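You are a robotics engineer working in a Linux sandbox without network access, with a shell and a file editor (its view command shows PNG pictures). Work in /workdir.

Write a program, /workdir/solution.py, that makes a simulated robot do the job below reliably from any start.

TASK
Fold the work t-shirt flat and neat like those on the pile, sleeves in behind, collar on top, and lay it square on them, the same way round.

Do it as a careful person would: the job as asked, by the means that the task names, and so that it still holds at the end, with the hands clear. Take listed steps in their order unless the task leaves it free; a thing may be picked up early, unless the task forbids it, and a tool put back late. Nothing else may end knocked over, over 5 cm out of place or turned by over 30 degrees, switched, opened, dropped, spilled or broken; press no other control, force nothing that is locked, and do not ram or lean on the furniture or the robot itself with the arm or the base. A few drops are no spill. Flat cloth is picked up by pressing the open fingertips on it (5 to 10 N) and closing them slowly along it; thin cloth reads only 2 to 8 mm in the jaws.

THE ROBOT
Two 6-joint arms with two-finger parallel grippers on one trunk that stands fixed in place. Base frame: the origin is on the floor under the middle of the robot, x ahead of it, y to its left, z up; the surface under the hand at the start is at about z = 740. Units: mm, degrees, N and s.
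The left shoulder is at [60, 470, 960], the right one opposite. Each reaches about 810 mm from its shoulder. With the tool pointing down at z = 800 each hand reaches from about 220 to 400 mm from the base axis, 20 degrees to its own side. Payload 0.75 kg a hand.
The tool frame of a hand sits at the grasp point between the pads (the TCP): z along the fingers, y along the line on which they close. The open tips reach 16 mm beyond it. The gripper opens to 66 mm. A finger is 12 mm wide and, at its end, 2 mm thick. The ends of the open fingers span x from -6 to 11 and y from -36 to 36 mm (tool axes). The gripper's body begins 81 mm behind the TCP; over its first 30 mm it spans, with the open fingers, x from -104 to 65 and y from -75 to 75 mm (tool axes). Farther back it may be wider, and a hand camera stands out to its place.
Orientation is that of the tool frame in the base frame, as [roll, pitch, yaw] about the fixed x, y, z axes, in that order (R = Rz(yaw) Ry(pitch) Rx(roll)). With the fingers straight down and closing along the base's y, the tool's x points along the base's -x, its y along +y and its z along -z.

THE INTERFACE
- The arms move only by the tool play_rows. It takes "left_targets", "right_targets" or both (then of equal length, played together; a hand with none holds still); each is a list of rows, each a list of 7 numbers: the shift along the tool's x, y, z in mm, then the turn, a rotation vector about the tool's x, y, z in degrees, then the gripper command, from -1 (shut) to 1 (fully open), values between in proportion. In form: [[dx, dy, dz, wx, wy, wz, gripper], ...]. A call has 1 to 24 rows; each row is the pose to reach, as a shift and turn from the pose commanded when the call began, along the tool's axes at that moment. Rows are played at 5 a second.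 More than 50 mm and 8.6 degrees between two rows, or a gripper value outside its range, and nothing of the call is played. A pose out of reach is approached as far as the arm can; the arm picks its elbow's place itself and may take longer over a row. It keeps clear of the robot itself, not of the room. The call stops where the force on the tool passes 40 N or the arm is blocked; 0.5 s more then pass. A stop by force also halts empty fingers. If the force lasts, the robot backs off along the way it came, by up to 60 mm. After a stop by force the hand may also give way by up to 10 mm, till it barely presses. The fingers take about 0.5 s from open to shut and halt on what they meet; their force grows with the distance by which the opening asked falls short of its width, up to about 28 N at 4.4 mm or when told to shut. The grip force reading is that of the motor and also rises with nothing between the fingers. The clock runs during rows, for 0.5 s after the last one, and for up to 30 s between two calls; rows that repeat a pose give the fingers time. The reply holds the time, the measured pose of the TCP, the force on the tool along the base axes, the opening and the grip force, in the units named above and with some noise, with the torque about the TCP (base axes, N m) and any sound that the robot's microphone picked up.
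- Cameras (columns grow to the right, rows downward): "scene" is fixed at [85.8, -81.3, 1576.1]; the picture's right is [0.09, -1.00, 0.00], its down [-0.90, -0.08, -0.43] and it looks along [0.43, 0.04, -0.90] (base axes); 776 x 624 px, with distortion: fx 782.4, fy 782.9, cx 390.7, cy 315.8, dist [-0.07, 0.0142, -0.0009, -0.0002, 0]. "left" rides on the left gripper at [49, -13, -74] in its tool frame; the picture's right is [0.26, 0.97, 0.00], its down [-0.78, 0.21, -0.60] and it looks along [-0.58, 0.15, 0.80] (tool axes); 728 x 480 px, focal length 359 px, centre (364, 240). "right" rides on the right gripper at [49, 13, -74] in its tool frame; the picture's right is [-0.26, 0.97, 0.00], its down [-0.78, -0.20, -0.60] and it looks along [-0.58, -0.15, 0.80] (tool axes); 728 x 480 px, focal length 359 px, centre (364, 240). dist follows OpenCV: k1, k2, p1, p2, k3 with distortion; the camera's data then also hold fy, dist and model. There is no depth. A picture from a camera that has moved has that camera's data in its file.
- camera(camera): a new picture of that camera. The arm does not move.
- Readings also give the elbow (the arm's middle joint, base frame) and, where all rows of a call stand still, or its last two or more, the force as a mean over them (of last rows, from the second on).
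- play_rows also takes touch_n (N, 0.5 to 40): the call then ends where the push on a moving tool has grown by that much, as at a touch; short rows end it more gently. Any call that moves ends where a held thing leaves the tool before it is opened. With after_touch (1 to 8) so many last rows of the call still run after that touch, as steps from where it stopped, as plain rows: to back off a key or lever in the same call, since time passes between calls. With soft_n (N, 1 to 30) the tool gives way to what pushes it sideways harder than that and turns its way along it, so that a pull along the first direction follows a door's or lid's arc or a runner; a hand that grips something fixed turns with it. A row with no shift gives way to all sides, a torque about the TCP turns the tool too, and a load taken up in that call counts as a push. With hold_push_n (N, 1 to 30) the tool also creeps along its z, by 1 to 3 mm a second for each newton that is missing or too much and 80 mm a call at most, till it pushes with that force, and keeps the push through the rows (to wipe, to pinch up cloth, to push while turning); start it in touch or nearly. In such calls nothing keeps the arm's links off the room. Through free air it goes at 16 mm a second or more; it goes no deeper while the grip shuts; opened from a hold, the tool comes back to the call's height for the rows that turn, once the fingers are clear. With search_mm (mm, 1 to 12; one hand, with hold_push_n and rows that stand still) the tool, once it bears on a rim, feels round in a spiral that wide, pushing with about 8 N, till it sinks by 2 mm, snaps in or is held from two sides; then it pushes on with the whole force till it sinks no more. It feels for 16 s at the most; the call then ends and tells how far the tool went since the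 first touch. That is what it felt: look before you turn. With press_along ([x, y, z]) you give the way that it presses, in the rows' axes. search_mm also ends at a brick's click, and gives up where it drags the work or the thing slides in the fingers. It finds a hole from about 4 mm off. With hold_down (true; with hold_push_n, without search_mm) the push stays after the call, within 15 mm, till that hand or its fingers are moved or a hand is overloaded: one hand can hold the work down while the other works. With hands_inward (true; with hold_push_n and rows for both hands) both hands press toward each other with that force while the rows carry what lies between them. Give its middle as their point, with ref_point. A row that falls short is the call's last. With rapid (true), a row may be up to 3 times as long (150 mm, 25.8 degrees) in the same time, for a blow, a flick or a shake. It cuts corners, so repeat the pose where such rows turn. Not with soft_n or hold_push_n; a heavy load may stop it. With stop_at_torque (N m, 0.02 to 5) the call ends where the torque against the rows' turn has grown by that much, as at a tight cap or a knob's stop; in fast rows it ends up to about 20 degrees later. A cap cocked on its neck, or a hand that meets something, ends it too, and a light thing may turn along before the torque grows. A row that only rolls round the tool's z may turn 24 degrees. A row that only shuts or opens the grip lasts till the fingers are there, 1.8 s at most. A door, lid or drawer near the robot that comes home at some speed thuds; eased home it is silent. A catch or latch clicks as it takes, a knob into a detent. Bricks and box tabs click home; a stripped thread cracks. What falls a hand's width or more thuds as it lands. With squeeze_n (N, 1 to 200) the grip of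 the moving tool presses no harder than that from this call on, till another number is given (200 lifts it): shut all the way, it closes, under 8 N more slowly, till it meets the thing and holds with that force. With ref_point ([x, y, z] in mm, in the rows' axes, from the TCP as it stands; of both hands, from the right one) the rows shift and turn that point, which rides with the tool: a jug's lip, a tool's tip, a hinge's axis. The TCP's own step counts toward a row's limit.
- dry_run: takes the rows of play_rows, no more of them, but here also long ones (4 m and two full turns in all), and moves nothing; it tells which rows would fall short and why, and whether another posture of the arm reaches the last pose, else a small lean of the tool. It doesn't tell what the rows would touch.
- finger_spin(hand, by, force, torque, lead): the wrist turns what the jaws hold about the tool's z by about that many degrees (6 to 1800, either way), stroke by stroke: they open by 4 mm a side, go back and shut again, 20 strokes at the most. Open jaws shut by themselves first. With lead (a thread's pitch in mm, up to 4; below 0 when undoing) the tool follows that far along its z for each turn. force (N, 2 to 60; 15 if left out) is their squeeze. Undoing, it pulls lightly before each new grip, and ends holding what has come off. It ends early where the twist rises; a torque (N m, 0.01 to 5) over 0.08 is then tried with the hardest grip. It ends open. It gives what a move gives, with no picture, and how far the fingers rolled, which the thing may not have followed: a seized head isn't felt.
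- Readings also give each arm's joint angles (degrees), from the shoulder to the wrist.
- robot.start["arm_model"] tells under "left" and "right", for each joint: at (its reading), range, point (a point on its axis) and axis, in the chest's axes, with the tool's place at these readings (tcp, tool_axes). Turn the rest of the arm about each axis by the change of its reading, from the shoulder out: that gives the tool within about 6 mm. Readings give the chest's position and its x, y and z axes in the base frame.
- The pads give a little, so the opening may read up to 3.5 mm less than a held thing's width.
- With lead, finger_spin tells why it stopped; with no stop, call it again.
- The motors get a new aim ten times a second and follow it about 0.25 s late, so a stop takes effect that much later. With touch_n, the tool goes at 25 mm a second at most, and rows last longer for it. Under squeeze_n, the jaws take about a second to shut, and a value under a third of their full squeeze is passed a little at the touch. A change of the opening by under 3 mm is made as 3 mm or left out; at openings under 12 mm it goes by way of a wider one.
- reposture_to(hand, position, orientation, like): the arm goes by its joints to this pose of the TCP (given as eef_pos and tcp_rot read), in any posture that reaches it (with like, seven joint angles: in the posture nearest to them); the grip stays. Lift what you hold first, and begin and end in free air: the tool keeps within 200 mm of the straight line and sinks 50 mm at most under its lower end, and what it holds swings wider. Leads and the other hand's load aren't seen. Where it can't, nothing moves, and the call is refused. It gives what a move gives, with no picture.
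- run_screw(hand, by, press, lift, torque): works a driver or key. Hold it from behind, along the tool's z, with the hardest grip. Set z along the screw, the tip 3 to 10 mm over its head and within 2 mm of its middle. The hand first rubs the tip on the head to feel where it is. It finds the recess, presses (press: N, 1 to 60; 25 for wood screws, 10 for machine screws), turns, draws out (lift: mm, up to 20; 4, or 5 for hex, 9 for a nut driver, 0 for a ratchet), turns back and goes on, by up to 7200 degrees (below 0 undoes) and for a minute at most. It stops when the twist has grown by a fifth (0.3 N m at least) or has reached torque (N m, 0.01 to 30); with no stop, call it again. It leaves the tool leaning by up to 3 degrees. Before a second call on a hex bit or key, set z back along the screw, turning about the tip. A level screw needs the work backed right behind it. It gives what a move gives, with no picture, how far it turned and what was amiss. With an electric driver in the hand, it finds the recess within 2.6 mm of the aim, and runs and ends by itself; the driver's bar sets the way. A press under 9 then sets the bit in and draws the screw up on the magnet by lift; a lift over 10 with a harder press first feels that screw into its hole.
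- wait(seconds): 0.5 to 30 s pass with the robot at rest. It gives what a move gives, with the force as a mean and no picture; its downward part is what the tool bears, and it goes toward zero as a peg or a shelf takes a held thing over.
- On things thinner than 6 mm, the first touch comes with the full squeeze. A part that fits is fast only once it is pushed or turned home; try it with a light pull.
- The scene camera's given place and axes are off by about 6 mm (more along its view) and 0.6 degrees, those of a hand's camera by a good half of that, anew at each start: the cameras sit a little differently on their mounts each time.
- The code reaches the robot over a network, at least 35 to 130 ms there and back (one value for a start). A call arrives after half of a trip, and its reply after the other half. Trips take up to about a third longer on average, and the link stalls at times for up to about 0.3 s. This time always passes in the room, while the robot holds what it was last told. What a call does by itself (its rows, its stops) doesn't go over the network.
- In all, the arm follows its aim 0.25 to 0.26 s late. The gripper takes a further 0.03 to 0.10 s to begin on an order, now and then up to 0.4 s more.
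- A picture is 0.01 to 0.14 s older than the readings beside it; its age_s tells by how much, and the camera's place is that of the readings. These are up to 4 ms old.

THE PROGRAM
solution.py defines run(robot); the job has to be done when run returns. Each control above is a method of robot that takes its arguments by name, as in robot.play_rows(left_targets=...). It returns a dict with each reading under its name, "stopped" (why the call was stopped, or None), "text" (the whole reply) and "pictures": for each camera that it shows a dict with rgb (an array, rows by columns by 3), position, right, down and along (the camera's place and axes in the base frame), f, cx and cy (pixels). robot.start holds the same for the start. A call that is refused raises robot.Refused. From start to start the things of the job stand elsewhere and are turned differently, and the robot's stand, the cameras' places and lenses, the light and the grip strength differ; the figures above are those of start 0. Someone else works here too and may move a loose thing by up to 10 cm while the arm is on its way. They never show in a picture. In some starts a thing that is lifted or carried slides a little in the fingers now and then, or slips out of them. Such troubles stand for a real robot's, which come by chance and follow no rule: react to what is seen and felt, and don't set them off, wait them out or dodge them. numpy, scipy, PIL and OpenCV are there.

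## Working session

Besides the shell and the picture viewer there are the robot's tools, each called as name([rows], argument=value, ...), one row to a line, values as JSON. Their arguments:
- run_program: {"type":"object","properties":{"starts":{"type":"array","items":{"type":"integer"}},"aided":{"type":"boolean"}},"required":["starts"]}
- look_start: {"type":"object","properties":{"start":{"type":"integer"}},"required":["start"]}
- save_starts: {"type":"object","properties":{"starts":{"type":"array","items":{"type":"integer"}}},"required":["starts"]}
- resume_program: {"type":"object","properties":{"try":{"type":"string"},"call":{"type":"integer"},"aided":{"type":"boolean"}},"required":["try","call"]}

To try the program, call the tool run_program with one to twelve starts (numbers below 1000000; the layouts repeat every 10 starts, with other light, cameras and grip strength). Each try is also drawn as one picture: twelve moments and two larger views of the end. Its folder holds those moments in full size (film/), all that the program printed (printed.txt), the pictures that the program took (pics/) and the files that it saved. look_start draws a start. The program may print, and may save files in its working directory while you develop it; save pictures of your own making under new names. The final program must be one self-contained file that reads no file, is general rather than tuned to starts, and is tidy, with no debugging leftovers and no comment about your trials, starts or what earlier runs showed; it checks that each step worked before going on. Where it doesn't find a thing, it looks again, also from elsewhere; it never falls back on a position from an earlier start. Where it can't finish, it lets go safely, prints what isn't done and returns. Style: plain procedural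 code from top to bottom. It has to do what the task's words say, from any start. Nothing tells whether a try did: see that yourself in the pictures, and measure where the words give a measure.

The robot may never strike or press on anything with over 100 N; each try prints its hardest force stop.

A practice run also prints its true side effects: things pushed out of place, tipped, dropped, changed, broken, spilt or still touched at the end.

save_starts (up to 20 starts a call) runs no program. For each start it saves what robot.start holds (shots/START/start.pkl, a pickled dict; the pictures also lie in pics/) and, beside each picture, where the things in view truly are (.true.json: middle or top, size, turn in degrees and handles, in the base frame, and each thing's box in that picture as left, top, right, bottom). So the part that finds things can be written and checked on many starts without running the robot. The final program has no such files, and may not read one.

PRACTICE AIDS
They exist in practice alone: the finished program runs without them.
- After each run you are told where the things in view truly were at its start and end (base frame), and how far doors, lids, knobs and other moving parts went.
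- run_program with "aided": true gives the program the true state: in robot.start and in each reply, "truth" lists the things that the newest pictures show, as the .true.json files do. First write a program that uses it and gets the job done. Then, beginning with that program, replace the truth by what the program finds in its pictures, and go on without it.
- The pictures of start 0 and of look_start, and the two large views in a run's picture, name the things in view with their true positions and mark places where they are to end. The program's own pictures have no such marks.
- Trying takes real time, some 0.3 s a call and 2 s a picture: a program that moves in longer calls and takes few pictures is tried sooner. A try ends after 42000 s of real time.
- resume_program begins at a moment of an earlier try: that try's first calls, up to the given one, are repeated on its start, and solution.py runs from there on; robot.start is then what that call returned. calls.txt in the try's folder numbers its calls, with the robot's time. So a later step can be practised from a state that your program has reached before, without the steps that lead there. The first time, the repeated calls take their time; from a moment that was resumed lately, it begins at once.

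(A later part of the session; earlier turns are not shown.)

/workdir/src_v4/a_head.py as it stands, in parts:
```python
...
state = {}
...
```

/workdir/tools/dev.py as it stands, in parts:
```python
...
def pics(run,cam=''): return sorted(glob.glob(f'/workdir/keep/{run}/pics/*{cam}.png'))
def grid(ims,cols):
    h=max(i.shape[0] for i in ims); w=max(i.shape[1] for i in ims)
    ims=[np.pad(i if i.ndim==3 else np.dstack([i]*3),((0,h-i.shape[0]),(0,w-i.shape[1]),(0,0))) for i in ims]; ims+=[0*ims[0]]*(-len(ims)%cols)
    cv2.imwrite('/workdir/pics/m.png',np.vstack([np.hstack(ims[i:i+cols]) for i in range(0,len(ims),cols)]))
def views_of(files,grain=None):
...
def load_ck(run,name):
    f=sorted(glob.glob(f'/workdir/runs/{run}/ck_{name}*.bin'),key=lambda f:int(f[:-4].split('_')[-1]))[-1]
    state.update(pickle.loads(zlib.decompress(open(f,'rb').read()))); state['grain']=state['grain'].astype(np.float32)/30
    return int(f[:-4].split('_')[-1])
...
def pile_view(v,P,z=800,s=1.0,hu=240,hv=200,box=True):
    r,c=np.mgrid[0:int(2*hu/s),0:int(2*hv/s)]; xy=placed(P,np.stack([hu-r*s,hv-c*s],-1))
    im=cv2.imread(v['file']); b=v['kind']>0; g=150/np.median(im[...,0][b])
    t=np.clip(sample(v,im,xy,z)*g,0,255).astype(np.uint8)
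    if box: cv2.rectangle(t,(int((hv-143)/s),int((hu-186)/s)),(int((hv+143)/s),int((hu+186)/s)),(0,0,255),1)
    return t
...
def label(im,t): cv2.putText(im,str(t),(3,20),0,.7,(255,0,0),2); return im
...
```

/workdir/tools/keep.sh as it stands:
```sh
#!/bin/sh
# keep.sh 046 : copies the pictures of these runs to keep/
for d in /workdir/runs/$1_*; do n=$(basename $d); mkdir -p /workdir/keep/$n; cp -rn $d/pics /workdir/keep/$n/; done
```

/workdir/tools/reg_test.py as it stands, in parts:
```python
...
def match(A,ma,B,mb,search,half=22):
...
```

```bash
cd /workdir && tools/keep.sh 058; for d in runs/058*; do echo $d; grep -E "REPORT|VERDICT|VARIANT|^half|^widths|TROUBLE|^waist" $d/log.txt | cut -c1-220; done
```

```text
runs/058_start104
waist [704.4   0.    0.4] [384.1 368.9] flaw 9.68 clear 63.85
waist [704.4   0.    0.4] [386.9 -74.9] flaw 2.78 clear 73.19
widths 3.0 3.6
half [ 249.   210.  -179.2] length 361.66 skew 1.6
half [ 249.   210.  -179.2] length 361.53 skew 1.51
widths 6.0 6.6 {'left': (array([583.6,  64.2, 754.3]), np.float64(-13.757887866291796), array([26.2, -6.4])), 'right': (array([340.9,  66.2, 754.9]), np.float64(-4.757887866291803), array([20.9, -1.7]))}
VARIANT C 186
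REPORT corners [[126, 134], [-184, 123], [-174, -142], [130, -153]] neck [163.1   5.1] own [[110, 67], [125, -57], [34, 27], [5, -38]] top 832.0
VARIANT D 192
REPORT corners [[128, 134], [-185, 121], [-178, -132], [131, -155]] neck [164.8   3.9] own [[111, 64], [120, -53], [46, 30], [0, -32]] top 829.0
VARIANT E 198
REPORT corners [[129, 133], [-183, 123], [-167, -156], [153, -128]] neck [166.2   4.1] own [[114, 63], [100, -22], [25, 54], [6, -38]] top 831.0
VARIANT B 204
REPORT corners [[128, 132], [-185, 124], [-172, -144], [148, -128]] neck [163.6   2.3] own [[113, 62], [92, -18], [21, 56], [0, -26]] top 830.0
VARIANT A 214
REPORT corners [[134, 144], [-186, 124], [-177, -142], [151, -130]] neck [166.4   2.7] own [[113, 63], [80, -6], [8, 59], [1, -36]] top 834.0
VERDICT [5, 5, 11, 3, 10, 7, 0, 9]
REPORT corners [[134, 144], [-186, 124], [-177, -142], [151, -130]] neck [166.4   2.7] own [[113, 63], [80, -6], [8, 59], [1, -36]] top 834.0
REPORT corners [[134, 144], [-186, 124], [-177, -142], [151, -130]] neck [166.4   2.7] own [[113, 63], [80, -6], [8, 59], [1, -36]] top 834.0
runs/058_start105
waist [668.5   0.    0.4] [348.  393.4] flaw 2.85 clear 57.83
waist [668.5   0.    0.4] [350.9 -54.5] flaw 5.74 clear 43.17
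widths 3.4 3.1
half [ 264.   194.  -173.1] length 342.23 skew 6.02
TROUBLE ('the cross fold is not where it belongs', 'spread', 'spread', 'afresh')
waist [745.4   0.    7.6] [388.8 266.5] flaw 10.29 clear 2.34
waist [686.4   0.    5.1] [336.2 347. ] flaw 2.78 clear 27.54
waist [772.4   0.    5.2] [425.2 305.4] flaw 1.53 clear 94.38
waist [772.4   0.    5.2] [ 465.4 -134.7] flaw 1.22 clear 83.05
widths 4.4 3.4
half [ 248.  210. -180.] length 359.25 skew -0.42
half [ 248.  210. -180.] length 359.42 skew -0.44
widths 6.1 6.3 {'left': (array([583.4,  70.8, 754.3]), np.float64(-9.559640106612164), array([26.6, -4.5])), 'right': (array([340.8,  68.1, 754.9]), np.float64(-3.5596401066121715), array([21. , -1.3]))}
VARIANT D 283
REPORT corners [[130, 131], [-185, 118], [-187, -124], [139, -146]] neck [159.7 -10.9] own [[116, 76], [102, -19], [25, 51], [15, -33]] top 836.0
VARIANT E 289
REPORT corners [[132, 126], [-186, 117], [-171, -133], [138, -148]] neck [162.  -12.8] own [[117, 73], [93, -7], [20, 54], [16, -41]] top 829.0
VARIANT B 295
REPORT corners [[132, 129], [-186, 117], [-180, -125], [150, -130]] neck [166.   -9.6] own [[117, 73], [84, 11], [5, 71], [20, -36]] top 829.0
VARIANT C 301
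REPORT corners [[135, 128], [-185, 116], [-174, -122], [148, -129]] neck [165.3 -10.4] own [[119, 64], [97, 1], [30, 65], [18, -37]] top 841.0
VARIANT A 311
REPORT corners [[136, 143], [-177, 128], [-173, -133], [156, -122]] neck [167.5 -10.8] own [[116, 61], [80, 19], [-1, 72], [18, -40]] top 834.0
VERDICT [12, 4, 6, 1, 13, 2, 0, 1]
REPORT corners [[136, 143], [-177, 128], [-173, -133], [156, -122]] neck [167.5 -10.8] own [[116, 61], [80, 19], [-1, 72], [18, -40]] top 834.0
REPORT corners [[136, 143], [-177, 128], [-173, -133], [156, -122]] neck [167.5 -10.8] own [[116, 61], [80, 19], [-1, 72], [18, -40]] top 834.0
runs/058_start106
waist [671.5   0.   -3.3] [372.9 348.6] flaw 1.91 clear 86.82
waist [671.5   0.   -3.3] [347.7 -91.9] flaw 6.75 clear 37.61
widths 3.7 3.4
half [ 251.   201.  -176.3] length 354.99 skew 2.47
half [ 250.   200.  -175.5] length 356.07 skew 3.29
widths 6.8 6.5 {'left': (array([583.1,  65.5, 753.9]), np.float64(-8.779274903492812), array([29.6, -4.6])), 'right': (array([341.4,  59.9, 754.9]), np.float64(-8.779274903492826), array([20.8, -3.2]))}
VARIANT B 149
REPORT corners [[184, 75], [-181, 121], [-175, -126], [152, -147]] neck [168.4   0.2] own [[124, 73], [100, 0], [37, 54], [1, -45]] top 838.0
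VARIANT C 155
REPORT corners [[186, 82], [-188, 120], [-154, -128], [167, -149]] neck [175.9   6.9] own [[124, 68], [136, -10], [82, 60], [6, -48]] top 825.0
VARIANT D 161
REPORT corners [[186, 78], [-188, 122], [-160, -132], [158, -155]] neck [172.5   3.2] own [[124, 68], [129, -15], [83, 54], [0, -48]] top 822.0
VARIANT E 167
REPORT corners [[186, 76], [-188, 123], [-169, -116], [158, -152]] neck [172.6   0.4] own [[126, 66], [120, -8], [83, 58], [3, -49]] top 829.0
VARIANT A 177
REPORT corners [[132, 142], [-184, 124], [-168, -129], [162, -144]] neck [172.6   1.8] own [[127, 65], [98, 14], [55, 65], [5, -47]] top 832.0
VERDICT [6, 15, 10, 3, 4, 6, 0, 1]
REPORT corners [[132, 142], [-184, 124], [-168, -129], [162, -144]] neck [172.6   1.8] own [[127, 65], [98, 14], [55, 65], [5, -47]] top 832.0
REPORT corners [[132, 142], [-184, 124], [-168, -129], [162, -144]] neck [172.6   1.8] own [[127, 65], [98, 14], [55, 65], [5, -47]] top 832.0
runs/058_start107
waist [688.9   0.    1.1] [363.9 369.7] flaw 2.69 clear 81.28
waist [688.9   0.    1.1] [372.2 -70.4] flaw 3.23 clear 90.88
widths 3.8 3.5
half [ 239.   220.  -180.8] length 355.6 skew -0.96
half [ 239.   220.  -180.8] length 355.7 skew -0.96
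widths 6.1 5.8 {'left': (array([571.6,  79.2, 754.9]), np.float64(-9.797910820415204), array([20.7, -3.6])), 'right': (array([327.5,  77.4, 754.9]), np.float64(-0.7979108204152041), array([21. , -0.3]))}
VARIANT E 148
REPORT corners [[176, 83], [-185, 123], [-172, -127], [151, -141]] neck [164.5   4.5] own [[109, 36], [140, -47], [39, 60], [22, -22]] top 826.0
VARIANT B 154
REPORT corners [[178, 84], [-187, 121], [-170, -125], [153, -138]] neck [165.1   5.3] own [[107, 30], [139, -39], [38, 66], [26, -6]] top 825.0
VARIANT C 160
REPORT corners [[179, 87], [-188, 120], [-163, -132], [156, -152]] neck [168.6   6.3] own [[109, 33], [154, -74], [61, 42], [19, -19]] top 821.0
VARIANT D 166
REPORT corners [[178, 85], [-189, 117], [-162, -133], [153, -153]] neck [167.1   6.2] own [[108, 30], [149, -80], [71, 33], [21, -26]] top 822.0
VARIANT A 176
REPORT corners [[134, 144], [-182, 127], [-147, -149], [166, -129]] neck [168.6   6.3] own [[106, 26], [136, -28], [30, 65], [21, -24]] top 823.0
VERDICT [2, 14, 4, 1, 0, 7, 1, 9]
REPORT corners [[134, 144], [-182, 127], [-147, -149], [166, -129]] neck [168.6   6.3] own [[106, 26], [136, -28], [30, 65], [21, -24]] top 823.0
REPORT corners [[134, 144], [-182, 127], [-147, -149], [166, -129]] neck [168.6   6.3] own [[106, 26], [136, -28], [30, 65], [21, -24]] top 823.0
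runs/058_start108
waist [688.6   0.   -1.8] [383.  404.8] flaw 6.71 clear 62.27
waist [688.6   0.   -1.8] [368.6 -58.4] flaw 2.55 clear 53.43
widths 2.7 3.6
half [ 256.  220. -180.] length 358.71 skew 0.21
half [ 256.  220. -180.] length 358.78 skew 0.21
widths 7.2 6.3 {'left': (array([589.1,  77. , 754.3]), np.float64(-10.213257982290855), array([26.6, -4.8])), 'right': (array([345.7,  76.4, 754.6]), np.float64(1.7867420177091446), array([24. ,  0.7]))}
VARIANT B 141
REPORT corners [[178, 80], [-179, 117], [-177, -118], [143, -143]] neck [158.7   2.7] own [[128, 61], [118, -33], [18, 45], [18, -19]] top 834.0
VARIANT C 147
REPORT corners [[180, 79], [-168, 123], [-172, -135], [146, -155]] neck [162.8   3.6] own [[131, 60], [138, -58], [53, 29], [18, -46]] top 831.0
VARIANT D 153
REPORT corners [[180, 80], [-170, 126], [-170, -141], [150, -154]] neck [163.9   5.2] own [[130, 53], [136, -62], [57, 28], [16, -50]] top 830.0
VARIANT E 159
REPORT corners [[181, 81], [-168, 123], [-160, -147], [145, -153]] neck [163.4   4.4] own [[132, 60], [123, -42], [47, 43], [18, -48]] top 827.0
VARIANT A 169
REPORT corners [[137, 139], [-171, 127], [-152, -158], [151, -145]] neck [165.3   1.9] own [[132, 56], [114, -25], [26, 53], [16, -47]] top 824.0
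VERDICT [3, 1, 12, 0, 1, 0, 6, 11]
REPORT corners [[137, 139], [-171, 127], [-152, -158], [151, -145]] neck [165.3   1.9] own [[132, 56], [114, -25], [26, 53], [16, -47]] top 824.0
REPORT corners [[137, 139], [-171, 127], [-152, -158], [151, -145]] neck [165.3   1.9] own [[132, 56], [114, -25], [26, 53], [16, -47]] top 824.0
runs/058_start109
waist [704.6   0.    1.2] [378.7 378.9] flaw 1.54 clear 90.04
waist [704.6   0.    1.2] [387.9 -68.3] flaw 1.66 clear 90.79
widths 4.5 3.1
half [ 246.  201. -180.] length 373.08 skew -0.03
TROUBLE stopped in row 10 (right hand): the force on the tool passed its limit at 51 N (the readings are from after the stop); the commanded pose is now the measured one
half [ 246.  201. -180.] length 373.09 skew -0.04
widths 5.9 6.6 {'left': (array([592.7,  60.2, 753.4]), np.float64(-12.95992647344329), array([32.2, -7.4])), 'right': (array([344.5,  59.1, 754.9]), np.float64(-9.959926473443296), array([20.7, -3.6]))}
VARIANT D 143
REPORT corners [[148, 115], [-176, 119], [-160, -144], [149, -161]] neck [173.8 -18.6] own [[121, 65], [130, -50], [46, 47], [33, -46]] top 825.0
VARIANT E 149
REPORT corners [[148, 115], [-180, 117], [-138, -151], [153, -151]] neck [174.8 -16.8] own [[122, 69], [116, -16], [36, 69], [37, -45]] top 828.0
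VARIANT B 155
REPORT corners [[136, 125], [-181, 117], [-156, -133], [160, -140]] neck [174.3 -17.7] own [[121, 68], [110, -8], [24, 73], [36, -46]] top 835.0
VARIANT C 161
REPORT corners [[137, 124], [-180, 117], [-157, -142], [159, -152]] neck [174.7 -19.1] own [[122, 68], [125, -33], [50, 56], [36, -45]] top 828.0
VARIANT A 171
REPORT corners [[154, 126], [-176, 121], [-146, -159], [164, -138]] neck [178.  -15.2] own [[124, 68], [106, 1], [9, 74], [37, -43]] top 823.0
VERDICT [15, 16, 7, 2, 6, 3, 1, 21]
REPORT corners [[154, 126], [-176, 121], [-146, -159], [164, -138]] neck [178.  -15.2] own [[124, 68], [106, 1], [9, 74], [37, -43]] top 823.0
REPORT corners [[154, 126], [-176, 121], [-146, -159], [164, -138]] neck [178.  -15.2] own [[124, 68], [106, 1], [9, 74], [37, -43]] top 823.0
runs/058_start110
waist [668.    0.   -0.7] [354.2 334. ] flaw 1.94 clear 80.64
waist [668.    0.   -0.7] [ 348.6 -106.6] flaw 11.21 clear 70.1
widths 3.4 5.4
half [ 246.   197.  -178.4] length 371.63 skew 0.97
half [ 246.   197.  -178.4] length 371.93 skew 0.88
widths 5.8 6.5 {'left': (array([593.1,  60.1, 753.4]), np.float64(-12.313668018959852), array([32.2, -7. ])), 'right': (array([346. ,  56.2, 754.9]), np.float64(-9.313668018959845), array([20.7, -3.4]))}
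VARIANT C 170
REPORT corners [[181, 64], [-183, 113], [-182, -138], [142, -166]] neck [166.1 -10.5] own [[122, 80], [105, -35], [54, 38], [24, -51]] top 827.0
VARIANT D 176
REPORT corners [[183, 63], [-178, 118], [-168, -134], [140, -166]] neck [166.2 -12.7] own [[122, 78], [103, -32], [68, 40], [26, -52]] top 833.0
VARIANT E 182
REPORT corners [[123, 123], [-180, 120], [-173, -138], [149, -143]] neck [164.9 -13.2] own [[120, 75], [77, 2], [43, 68], [25, -50]] top 827.0
VARIANT B 188
REPORT corners [[141, 110], [-184, 112], [-197, -131], [143, -144]] neck [164.5 -14.1] own [[123, 76], [67, 7], [22, 73], [29, -49]] top 826.0
VARIANT A 198
REPORT corners [[131, 138], [-176, 121], [-196, -130], [148, -146]] neck [165.9 -15.8] own [[123, 71], [80, 5], [41, 75], [29, -51]] top 823.0
VERDICT [3, 7, 0, 0, 27, 6, 3, 0]
REPORT corners [[131, 138], [-176, 121], [-196, -130], [148, -146]] neck [165.9 -15.8] own [[123, 71], [80, 5], [41, 75], [29, -51]] top 823.0
REPORT corners [[131, 138], [-176, 121], [-196, -130], [148, -146]] neck [165.9 -15.8] own [[123, 71], [80, 5], [41, 75], [29, -51]] top 823.0
runs/058_start111
waist [723.6   0.    3.7] [380.1 378.8] flaw 1.8 clear 75.88
waist [723.6   0.    3.7] [409.2 -65.3] flaw 1.85 clear 95.92
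widths 4.1 3.2
half [ 245.   231.  -182.3] length 363.09 skew -2.02
half [ 245.   232.  -182.3] length 363.06 skew -1.95
widths 6.5 6.3 {'left': (array([583.7,  88.5, 754.9]), np.float64(-13.307271149094838), array([20.4, -4.8])), 'right': (array([338.8,  87.6, 754.6]), np.float64(7.692728850905162), array([23.8,  3.2]))}
VARIANT B 165
REPORT corners [[142, 117], [-188, 124], [-172, -142], [142, -133]] neck [156.3   0.8] own [[111, 53], [107, -22], [10, 59], [37, -15]] top 824.0
VARIANT C 171
REPORT corners [[135, 127], [-186, 127], [-188, -121], [143, -141]] neck [159.8   0. ] own [[109, 49], [113, -29], [31, 62], [32, -30]] top 825.0
VARIANT D 177
REPORT corners [[136, 129], [-185, 124], [-183, -119], [142, -143]] neck [159.9   1.5] own [[110, 48], [116, -32], [41, 51], [36, -38]] top 834.0
VARIANT E 183
REPORT corners [[137, 125], [-186, 124], [-159, -140], [138, -145]] neck [159.8  -1.4] own [[109, 43], [106, -22], [34, 55], [31, -47]] top 828.0
VARIANT A 193
REPORT corners [[150, 133], [-180, 134], [-185, -123], [146, -128]] neck [164.1  -0. ] own [[107, 38], [92, 5], [4, 65], [33, -45]] top 827.0
VERDICT [10, 2, 13, 6, 18, 9, 0, 2]
REPORT corners [[150, 133], [-180, 134], [-185, -123], [146, -128]] neck [164.1  -0. ] own [[107, 38], [92, 5], [4, 65], [33, -45]] top 827.0
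REPORT corners [[150, 133], [-180, 134], [-185, -123], [146, -128]] neck [164.1  -0. ] own [[107, 38], [92, 5], [4, 65], [33, -45]] top 827.0
runs/058_start112
waist [716.4   0.   -2.4] [415.4 406. ] flaw 2.67 clear 95.0
waist [716.4   0.   -2.4] [396.1 -47.6] flaw 7.03 clear 96.45
widths 4.2 3.5
half [ 244.  220. -180.] length 378.35 skew 0.96
half [ 244.  220. -180.] length 378.49 skew 0.96
widths 5.6 5.9 {'left': (array([594.2,  72.5, 753.9]), np.float64(-10.95699419059821), array([29.5, -5.7])), 'right': (array([339.9,  75.2, 754.9]), np.float64(1.0430058094017838), array([21. ,  0.4]))}
VARIANT D 139
REPORT corners [[130, 121], [-182, 122], [-186, -122], [152, -148]] neck [165.9 -17.5] own [[115, 74], [97, -11], [44, 52], [20, -35]] top 837.0
VARIANT E 145
REPORT corners [[130, 122], [-184, 122], [-168, -132], [154, -149]] neck [166.6 -16.8] own [[117, 73], [87, 1], [45, 61], [20, -35]] top 831.0
VARIANT B 151
REPORT corners [[130, 123], [-190, 116], [-175, -133], [158, -138]] neck [165.1 -15.4] own [[116, 74], [78, 15], [31, 83], [23, -36]] top 833.0
VARIANT C 157
REPORT corners [[129, 124], [-190, 116], [-189, -118], [167, -135]] neck [170.  -14.5] own [[115, 70], [95, 6], [50, 72], [21, -35]] top 827.0
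VARIANT A 167
REPORT corners [[131, 143], [-178, 128], [-196, -125], [165, -128]] neck [166.7 -19.6] own [[116, 66], [75, 18], [30, 84], [22, -36]] top 822.0
VERDICT [12, 21, 9, 5, 29, 12, 1, 2]
REPORT corners [[131, 143], [-178, 128], [-196, -125], [165, -128]] neck [166.7 -19.6] own [[116, 66], [75, 18], [30, 84], [22, -36]] top 822.0
REPORT corners [[131, 143], [-178, 128], [-196, -125], [165, -128]] neck [166.7 -19.6] own [[116, 66], [75, 18], [30, 84], [22, -36]] top 822.0
runs/058_start113
waist [657.5   0.   -4.8] [364.1 309. ] flaw 1.58 clear 88.91
waist [657.5   0.   -4.8] [ 326.6 -141. ] flaw 5.84 clear 41.38
widths 3.9 3.4
half [ 234.   200.  -178.5] length 358.79 skew 1.77
half [ 234.   200.  -178.5] length 358.85 skew 1.81
widths 6.0 5.5 {'left': (array([566.9,  56.5, 754.3]), np.float64(-10.302614828977873), array([26.6, -4.8])), 'right': (array([324.5,  57.5, 754.9]), np.float64(-10.302614828977887), array([20.7, -3.8]))}
VARIANT C 130
REPORT corners [[132, 121], [-176, 123], [-167, -125], [144, -151]] neck [162.7  -6.5] own [[138, 78], [125, -25], [44, 46], [0, -11]] top 835.0
VARIANT D 136
REPORT corners [[134, 120], [-175, 122], [-172, -127], [149, -151]] neck [164.1  -6.2] own [[140, 82], [122, -20], [44, 40], [1, -37]] top 831.0
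VARIANT E 142
REPORT corners [[135, 120], [-174, 119], [-178, -119], [150, -144]] neck [167.8  -2.7] own [[142, 81], [111, -1], [36, 53], [0, -32]] top 825.0
VARIANT B 148
REPORT corners [[135, 120], [-165, 130], [-182, -127], [147, -147]] neck [167.5  -4.9] own [[142, 81], [97, -5], [32, 45], [0, -32]] top 835.0
VARIANT A 158
REPORT corners [[140, 136], [-170, 133], [-179, -137], [144, -141]] neck [166.5  -8. ] own [[142, 77], [88, 0], [17, 47], [3, -26]] top 833.0
VERDICT [2, 7, 16, 6, 16, 0, 8, 9]
REPORT corners [[140, 136], [-170, 133], [-179, -137], [144, -141]] neck [166.5  -8. ] own [[142, 77], [88, 0], [17, 47], [3, -26]] top 833.0
REPORT corners [[140, 136], [-170, 133], [-179, -137], [144, -141]] neck [166.5  -8. ] own [[142, 77], [88, 0], [17, 47], [3, -26]] top 833.0
```

```bash
cd /workdir && cat tools/hooks.py; cat tools/first.py; cat tools/corner.py; cat tools/mk.py
```

```text
import pickle as _pickle, zlib as _zlib, base64 as _b64, traceback as _tb
_LOG = open('log.txt', 'w', buffering=1)
np.set_printoptions(suppress=True, linewidth=200, precision=1)
def note(*a): print(*[round(float(x), 2) if isinstance(x, (float, np.floating)) else x for x in a], file=_LOG)
def trace_move(rows):
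    state['n'] = state.get('n', 0) + 1; r = state['reply']
    for h in rows:
        note(f" #{state['n']} t{r['time']:.1f} {h[0]}", np.round(state[h][:6]).astype(int), 'err', np.round(measured(h) - aim(h)).astype(int), 'F', np.round(r[h + '_ft_force']).astype(int), 'w', r[h + '_grip_width'], r[h + '_gripper_force'])
    if r['stopped'] or 'short' in r['text']: note('STOP', r['stopped'], [l for l in r['text'].split('\n') if 'short' in l])
def trace_picture(camera, r):
    state['n'] = state.get('n', 0) + 1
    note(f" #{state['n']} picture", camera)
    for t in r.get('truth', []):
        if t['name'] == 'work t-shirt':
            state['true_shirt'] = t
            if camera == 'scene': note('  TRUE shirt', np.array(t['own_corners']).astype(int).tolist(), np.array(t['neck']).astype(int).tolist(), t['lies_open'], t['top_z'], 'corners', np.array(t['corners'])[:, :2].astype(int).tolist())
    T = sorted([t for t in r.get('truth', []) if t['name'].startswith('folded')], key=lambda t: t['centre'][2])
    if len(T) == 2:
        state['true_pile'] = np.array([[*t['centre'][:2], t['yaw'] + 90] for t in T])
        if camera == 'right': note('  TRUE pile', *state['true_pile'])
def checkpoint(name):
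    d = {k: v for k, v in state.items() if k not in ('robot', 'reply', 'room')}; d['grain'] = np.clip(np.rint(d['grain'] * 30), -127, 127).astype(np.int8)
    open(f"ck_{name}_{state['n']}.bin", 'wb').write(_zlib.compress(_pickle.dumps(d))); note('CHECKPOINT', name, state['n'])
def restore(robot):
    """picks the checkpoint whose time fits"""
    blob = _b64.b64decode(min(RESUME, key=lambda r: abs(r[0] - robot.start['time']))[1])
    state.update(_pickle.loads(_zlib.decompress(blob)), robot=robot, reply=robot.start, room=np.full(MAP_XY.shape[:2], 999)); state['grain'] = state['grain'].astype(np.float32) / 30
    note('restored', state['n'], robot.start['time'])
def report():
    if 'true_pile' not in state: return
    t = state['true_shirt']; P = state['true_pile'][1]
    note('REPORT corners', relative(P, np.array(t['corners'])[:, :2]).astype(int).tolist(), 'neck', relative(P, t['neck'][:2]), 'own', relative(P, np.array(t['own_corners'])[:, :2]).astype(int).tolist(), 'top', t['top_z'])
# first.py k runs... : right-hand views of the packet at the k-th 'seen' checkpoint
exec(open('/workdir/tools/dev.py').read())
ims=[]
for run in sys.argv[2:]:
    ns=sorted(int(f[:-4].split('_')[-1]) for f in glob.glob(f'/workdir/runs/{run}/ck_seen*'))
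    if not ns: continue
    n=load_ck(run,f'seen_{ns[int(sys.argv[1])]}'); L=[l.split() for l in open(f'/workdir/runs/{run}/log.txt') if re.match(r' #\d+ picture',l)]
    F=pics(run)[-len(L):]; idx=[i for i,l in enumerate(L) if int(l[0][1:])<=n and l[2]=='right'][-2:]
    for v in views_of([F[i] for i in idx],state['grain'])[-1:]: ims.append(label(pile_view(v,state['pile'],800,s=.85),run[9:]))
grid(ims,4)
# corner.py runs : scene views of the packet before the first pat and after the last
exec(open('/workdir/tools/dev.py').read())
ims=[]
for run in sys.argv[1:]:
    h=load_ck(run,'hang'); s=load_ck(run,'seen'); L=[l.split() for l in open(f'/workdir/runs/{run}/log.txt') if re.match(r' #\d+ picture',l)]
    F=pics(run)[-len(L):]; idx=[i for i,l in enumerate(L) if h<int(l[0][1:])<=s and l[2]=='scene']
    for i in (idx[2],idx[5]):
        v=views_of([F[i]],state['grain'])[0]; ims.append(label(pile_view(v,state['pile'],795,s=.85)[230:],run[9:]))
grid(ims,4)
# mk.py final | mk.py dev | mk.py exp.py [run:checkpoint ...]
import sys,glob,re,base64
src=''.join(open(f).read() for f in sorted(glob.glob('/workdir/src/*.py')))
if sys.argv[1]=='final':
    out=''.join(l for l in src.splitlines(True) if not l.rstrip().endswith('#D'))
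else:
    out=src+open('/workdir/tools/hooks.py').read()
    if sys.argv[1]!='dev':
        out+='RESUME=[]\n'
        for a in sys.argv[2:]:
            run,ck=a.split(':'); f=max(glob.glob(f'/workdir/runs/{run}/ck_{ck}*.bin'),key=lambda f:int(f[:-4].split('_')[-1])); n=f[:-4].split('_')[-1]
            t=[float(l.split()[1]) for l in open(f'/workdir/runs/{run}/calls.txt') if l.split()[0]==n][0]; print(run,'call',n,'t',t)
            out+=f'RESUME.append(({t},{base64.b64encode(open(f,"rb").read()).decode()!r}))\n'
        out+=open(sys.argv[1]).read()
compile(out,'solution','exec')
open('/workdir/solution.py','w').write(out)
```

```bash
cd /workdir && cat > tools/variants.py <<'E'
exec(open('/workdir/tools/dev.py').read())
ims=[]
for run in sys.argv[1:]:
    s=load_ck(run,'seen'); lines=open(f'/workdir/runs/{run}/log.txt').read().split('\n')
    L=[l.split() for l in lines if re.match(r' #\d+ picture',l)]
    F=pics(run)[-len(L):]
    V=sorted((l.split()[1],int(l.split()[2])) for l in lines if l.startswith('VARIANT'))
    for name,n in V:
        i=[i for i,l in enumerate(L) if int(l[0][1:])==n][0]
        v=views_of([F[i]],state['grain'])[0]; ims.append(label(pile_view(v,state['pile'],795,s=1.25),run[9:]+name))
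grid(ims,5)
E
python3 tools/variants.py 058_start104 058_start105 058_start106 058_start107 && cp pics/m.png pics/m1.png; python3 tools/variants.py 058_start108 058_start109 058_start110 058_start112 && cp pics/m.png pics/m2.png; python3 tools/first.py -1 $(cd runs; ls -d 058*)
```

```text
(no output)
```

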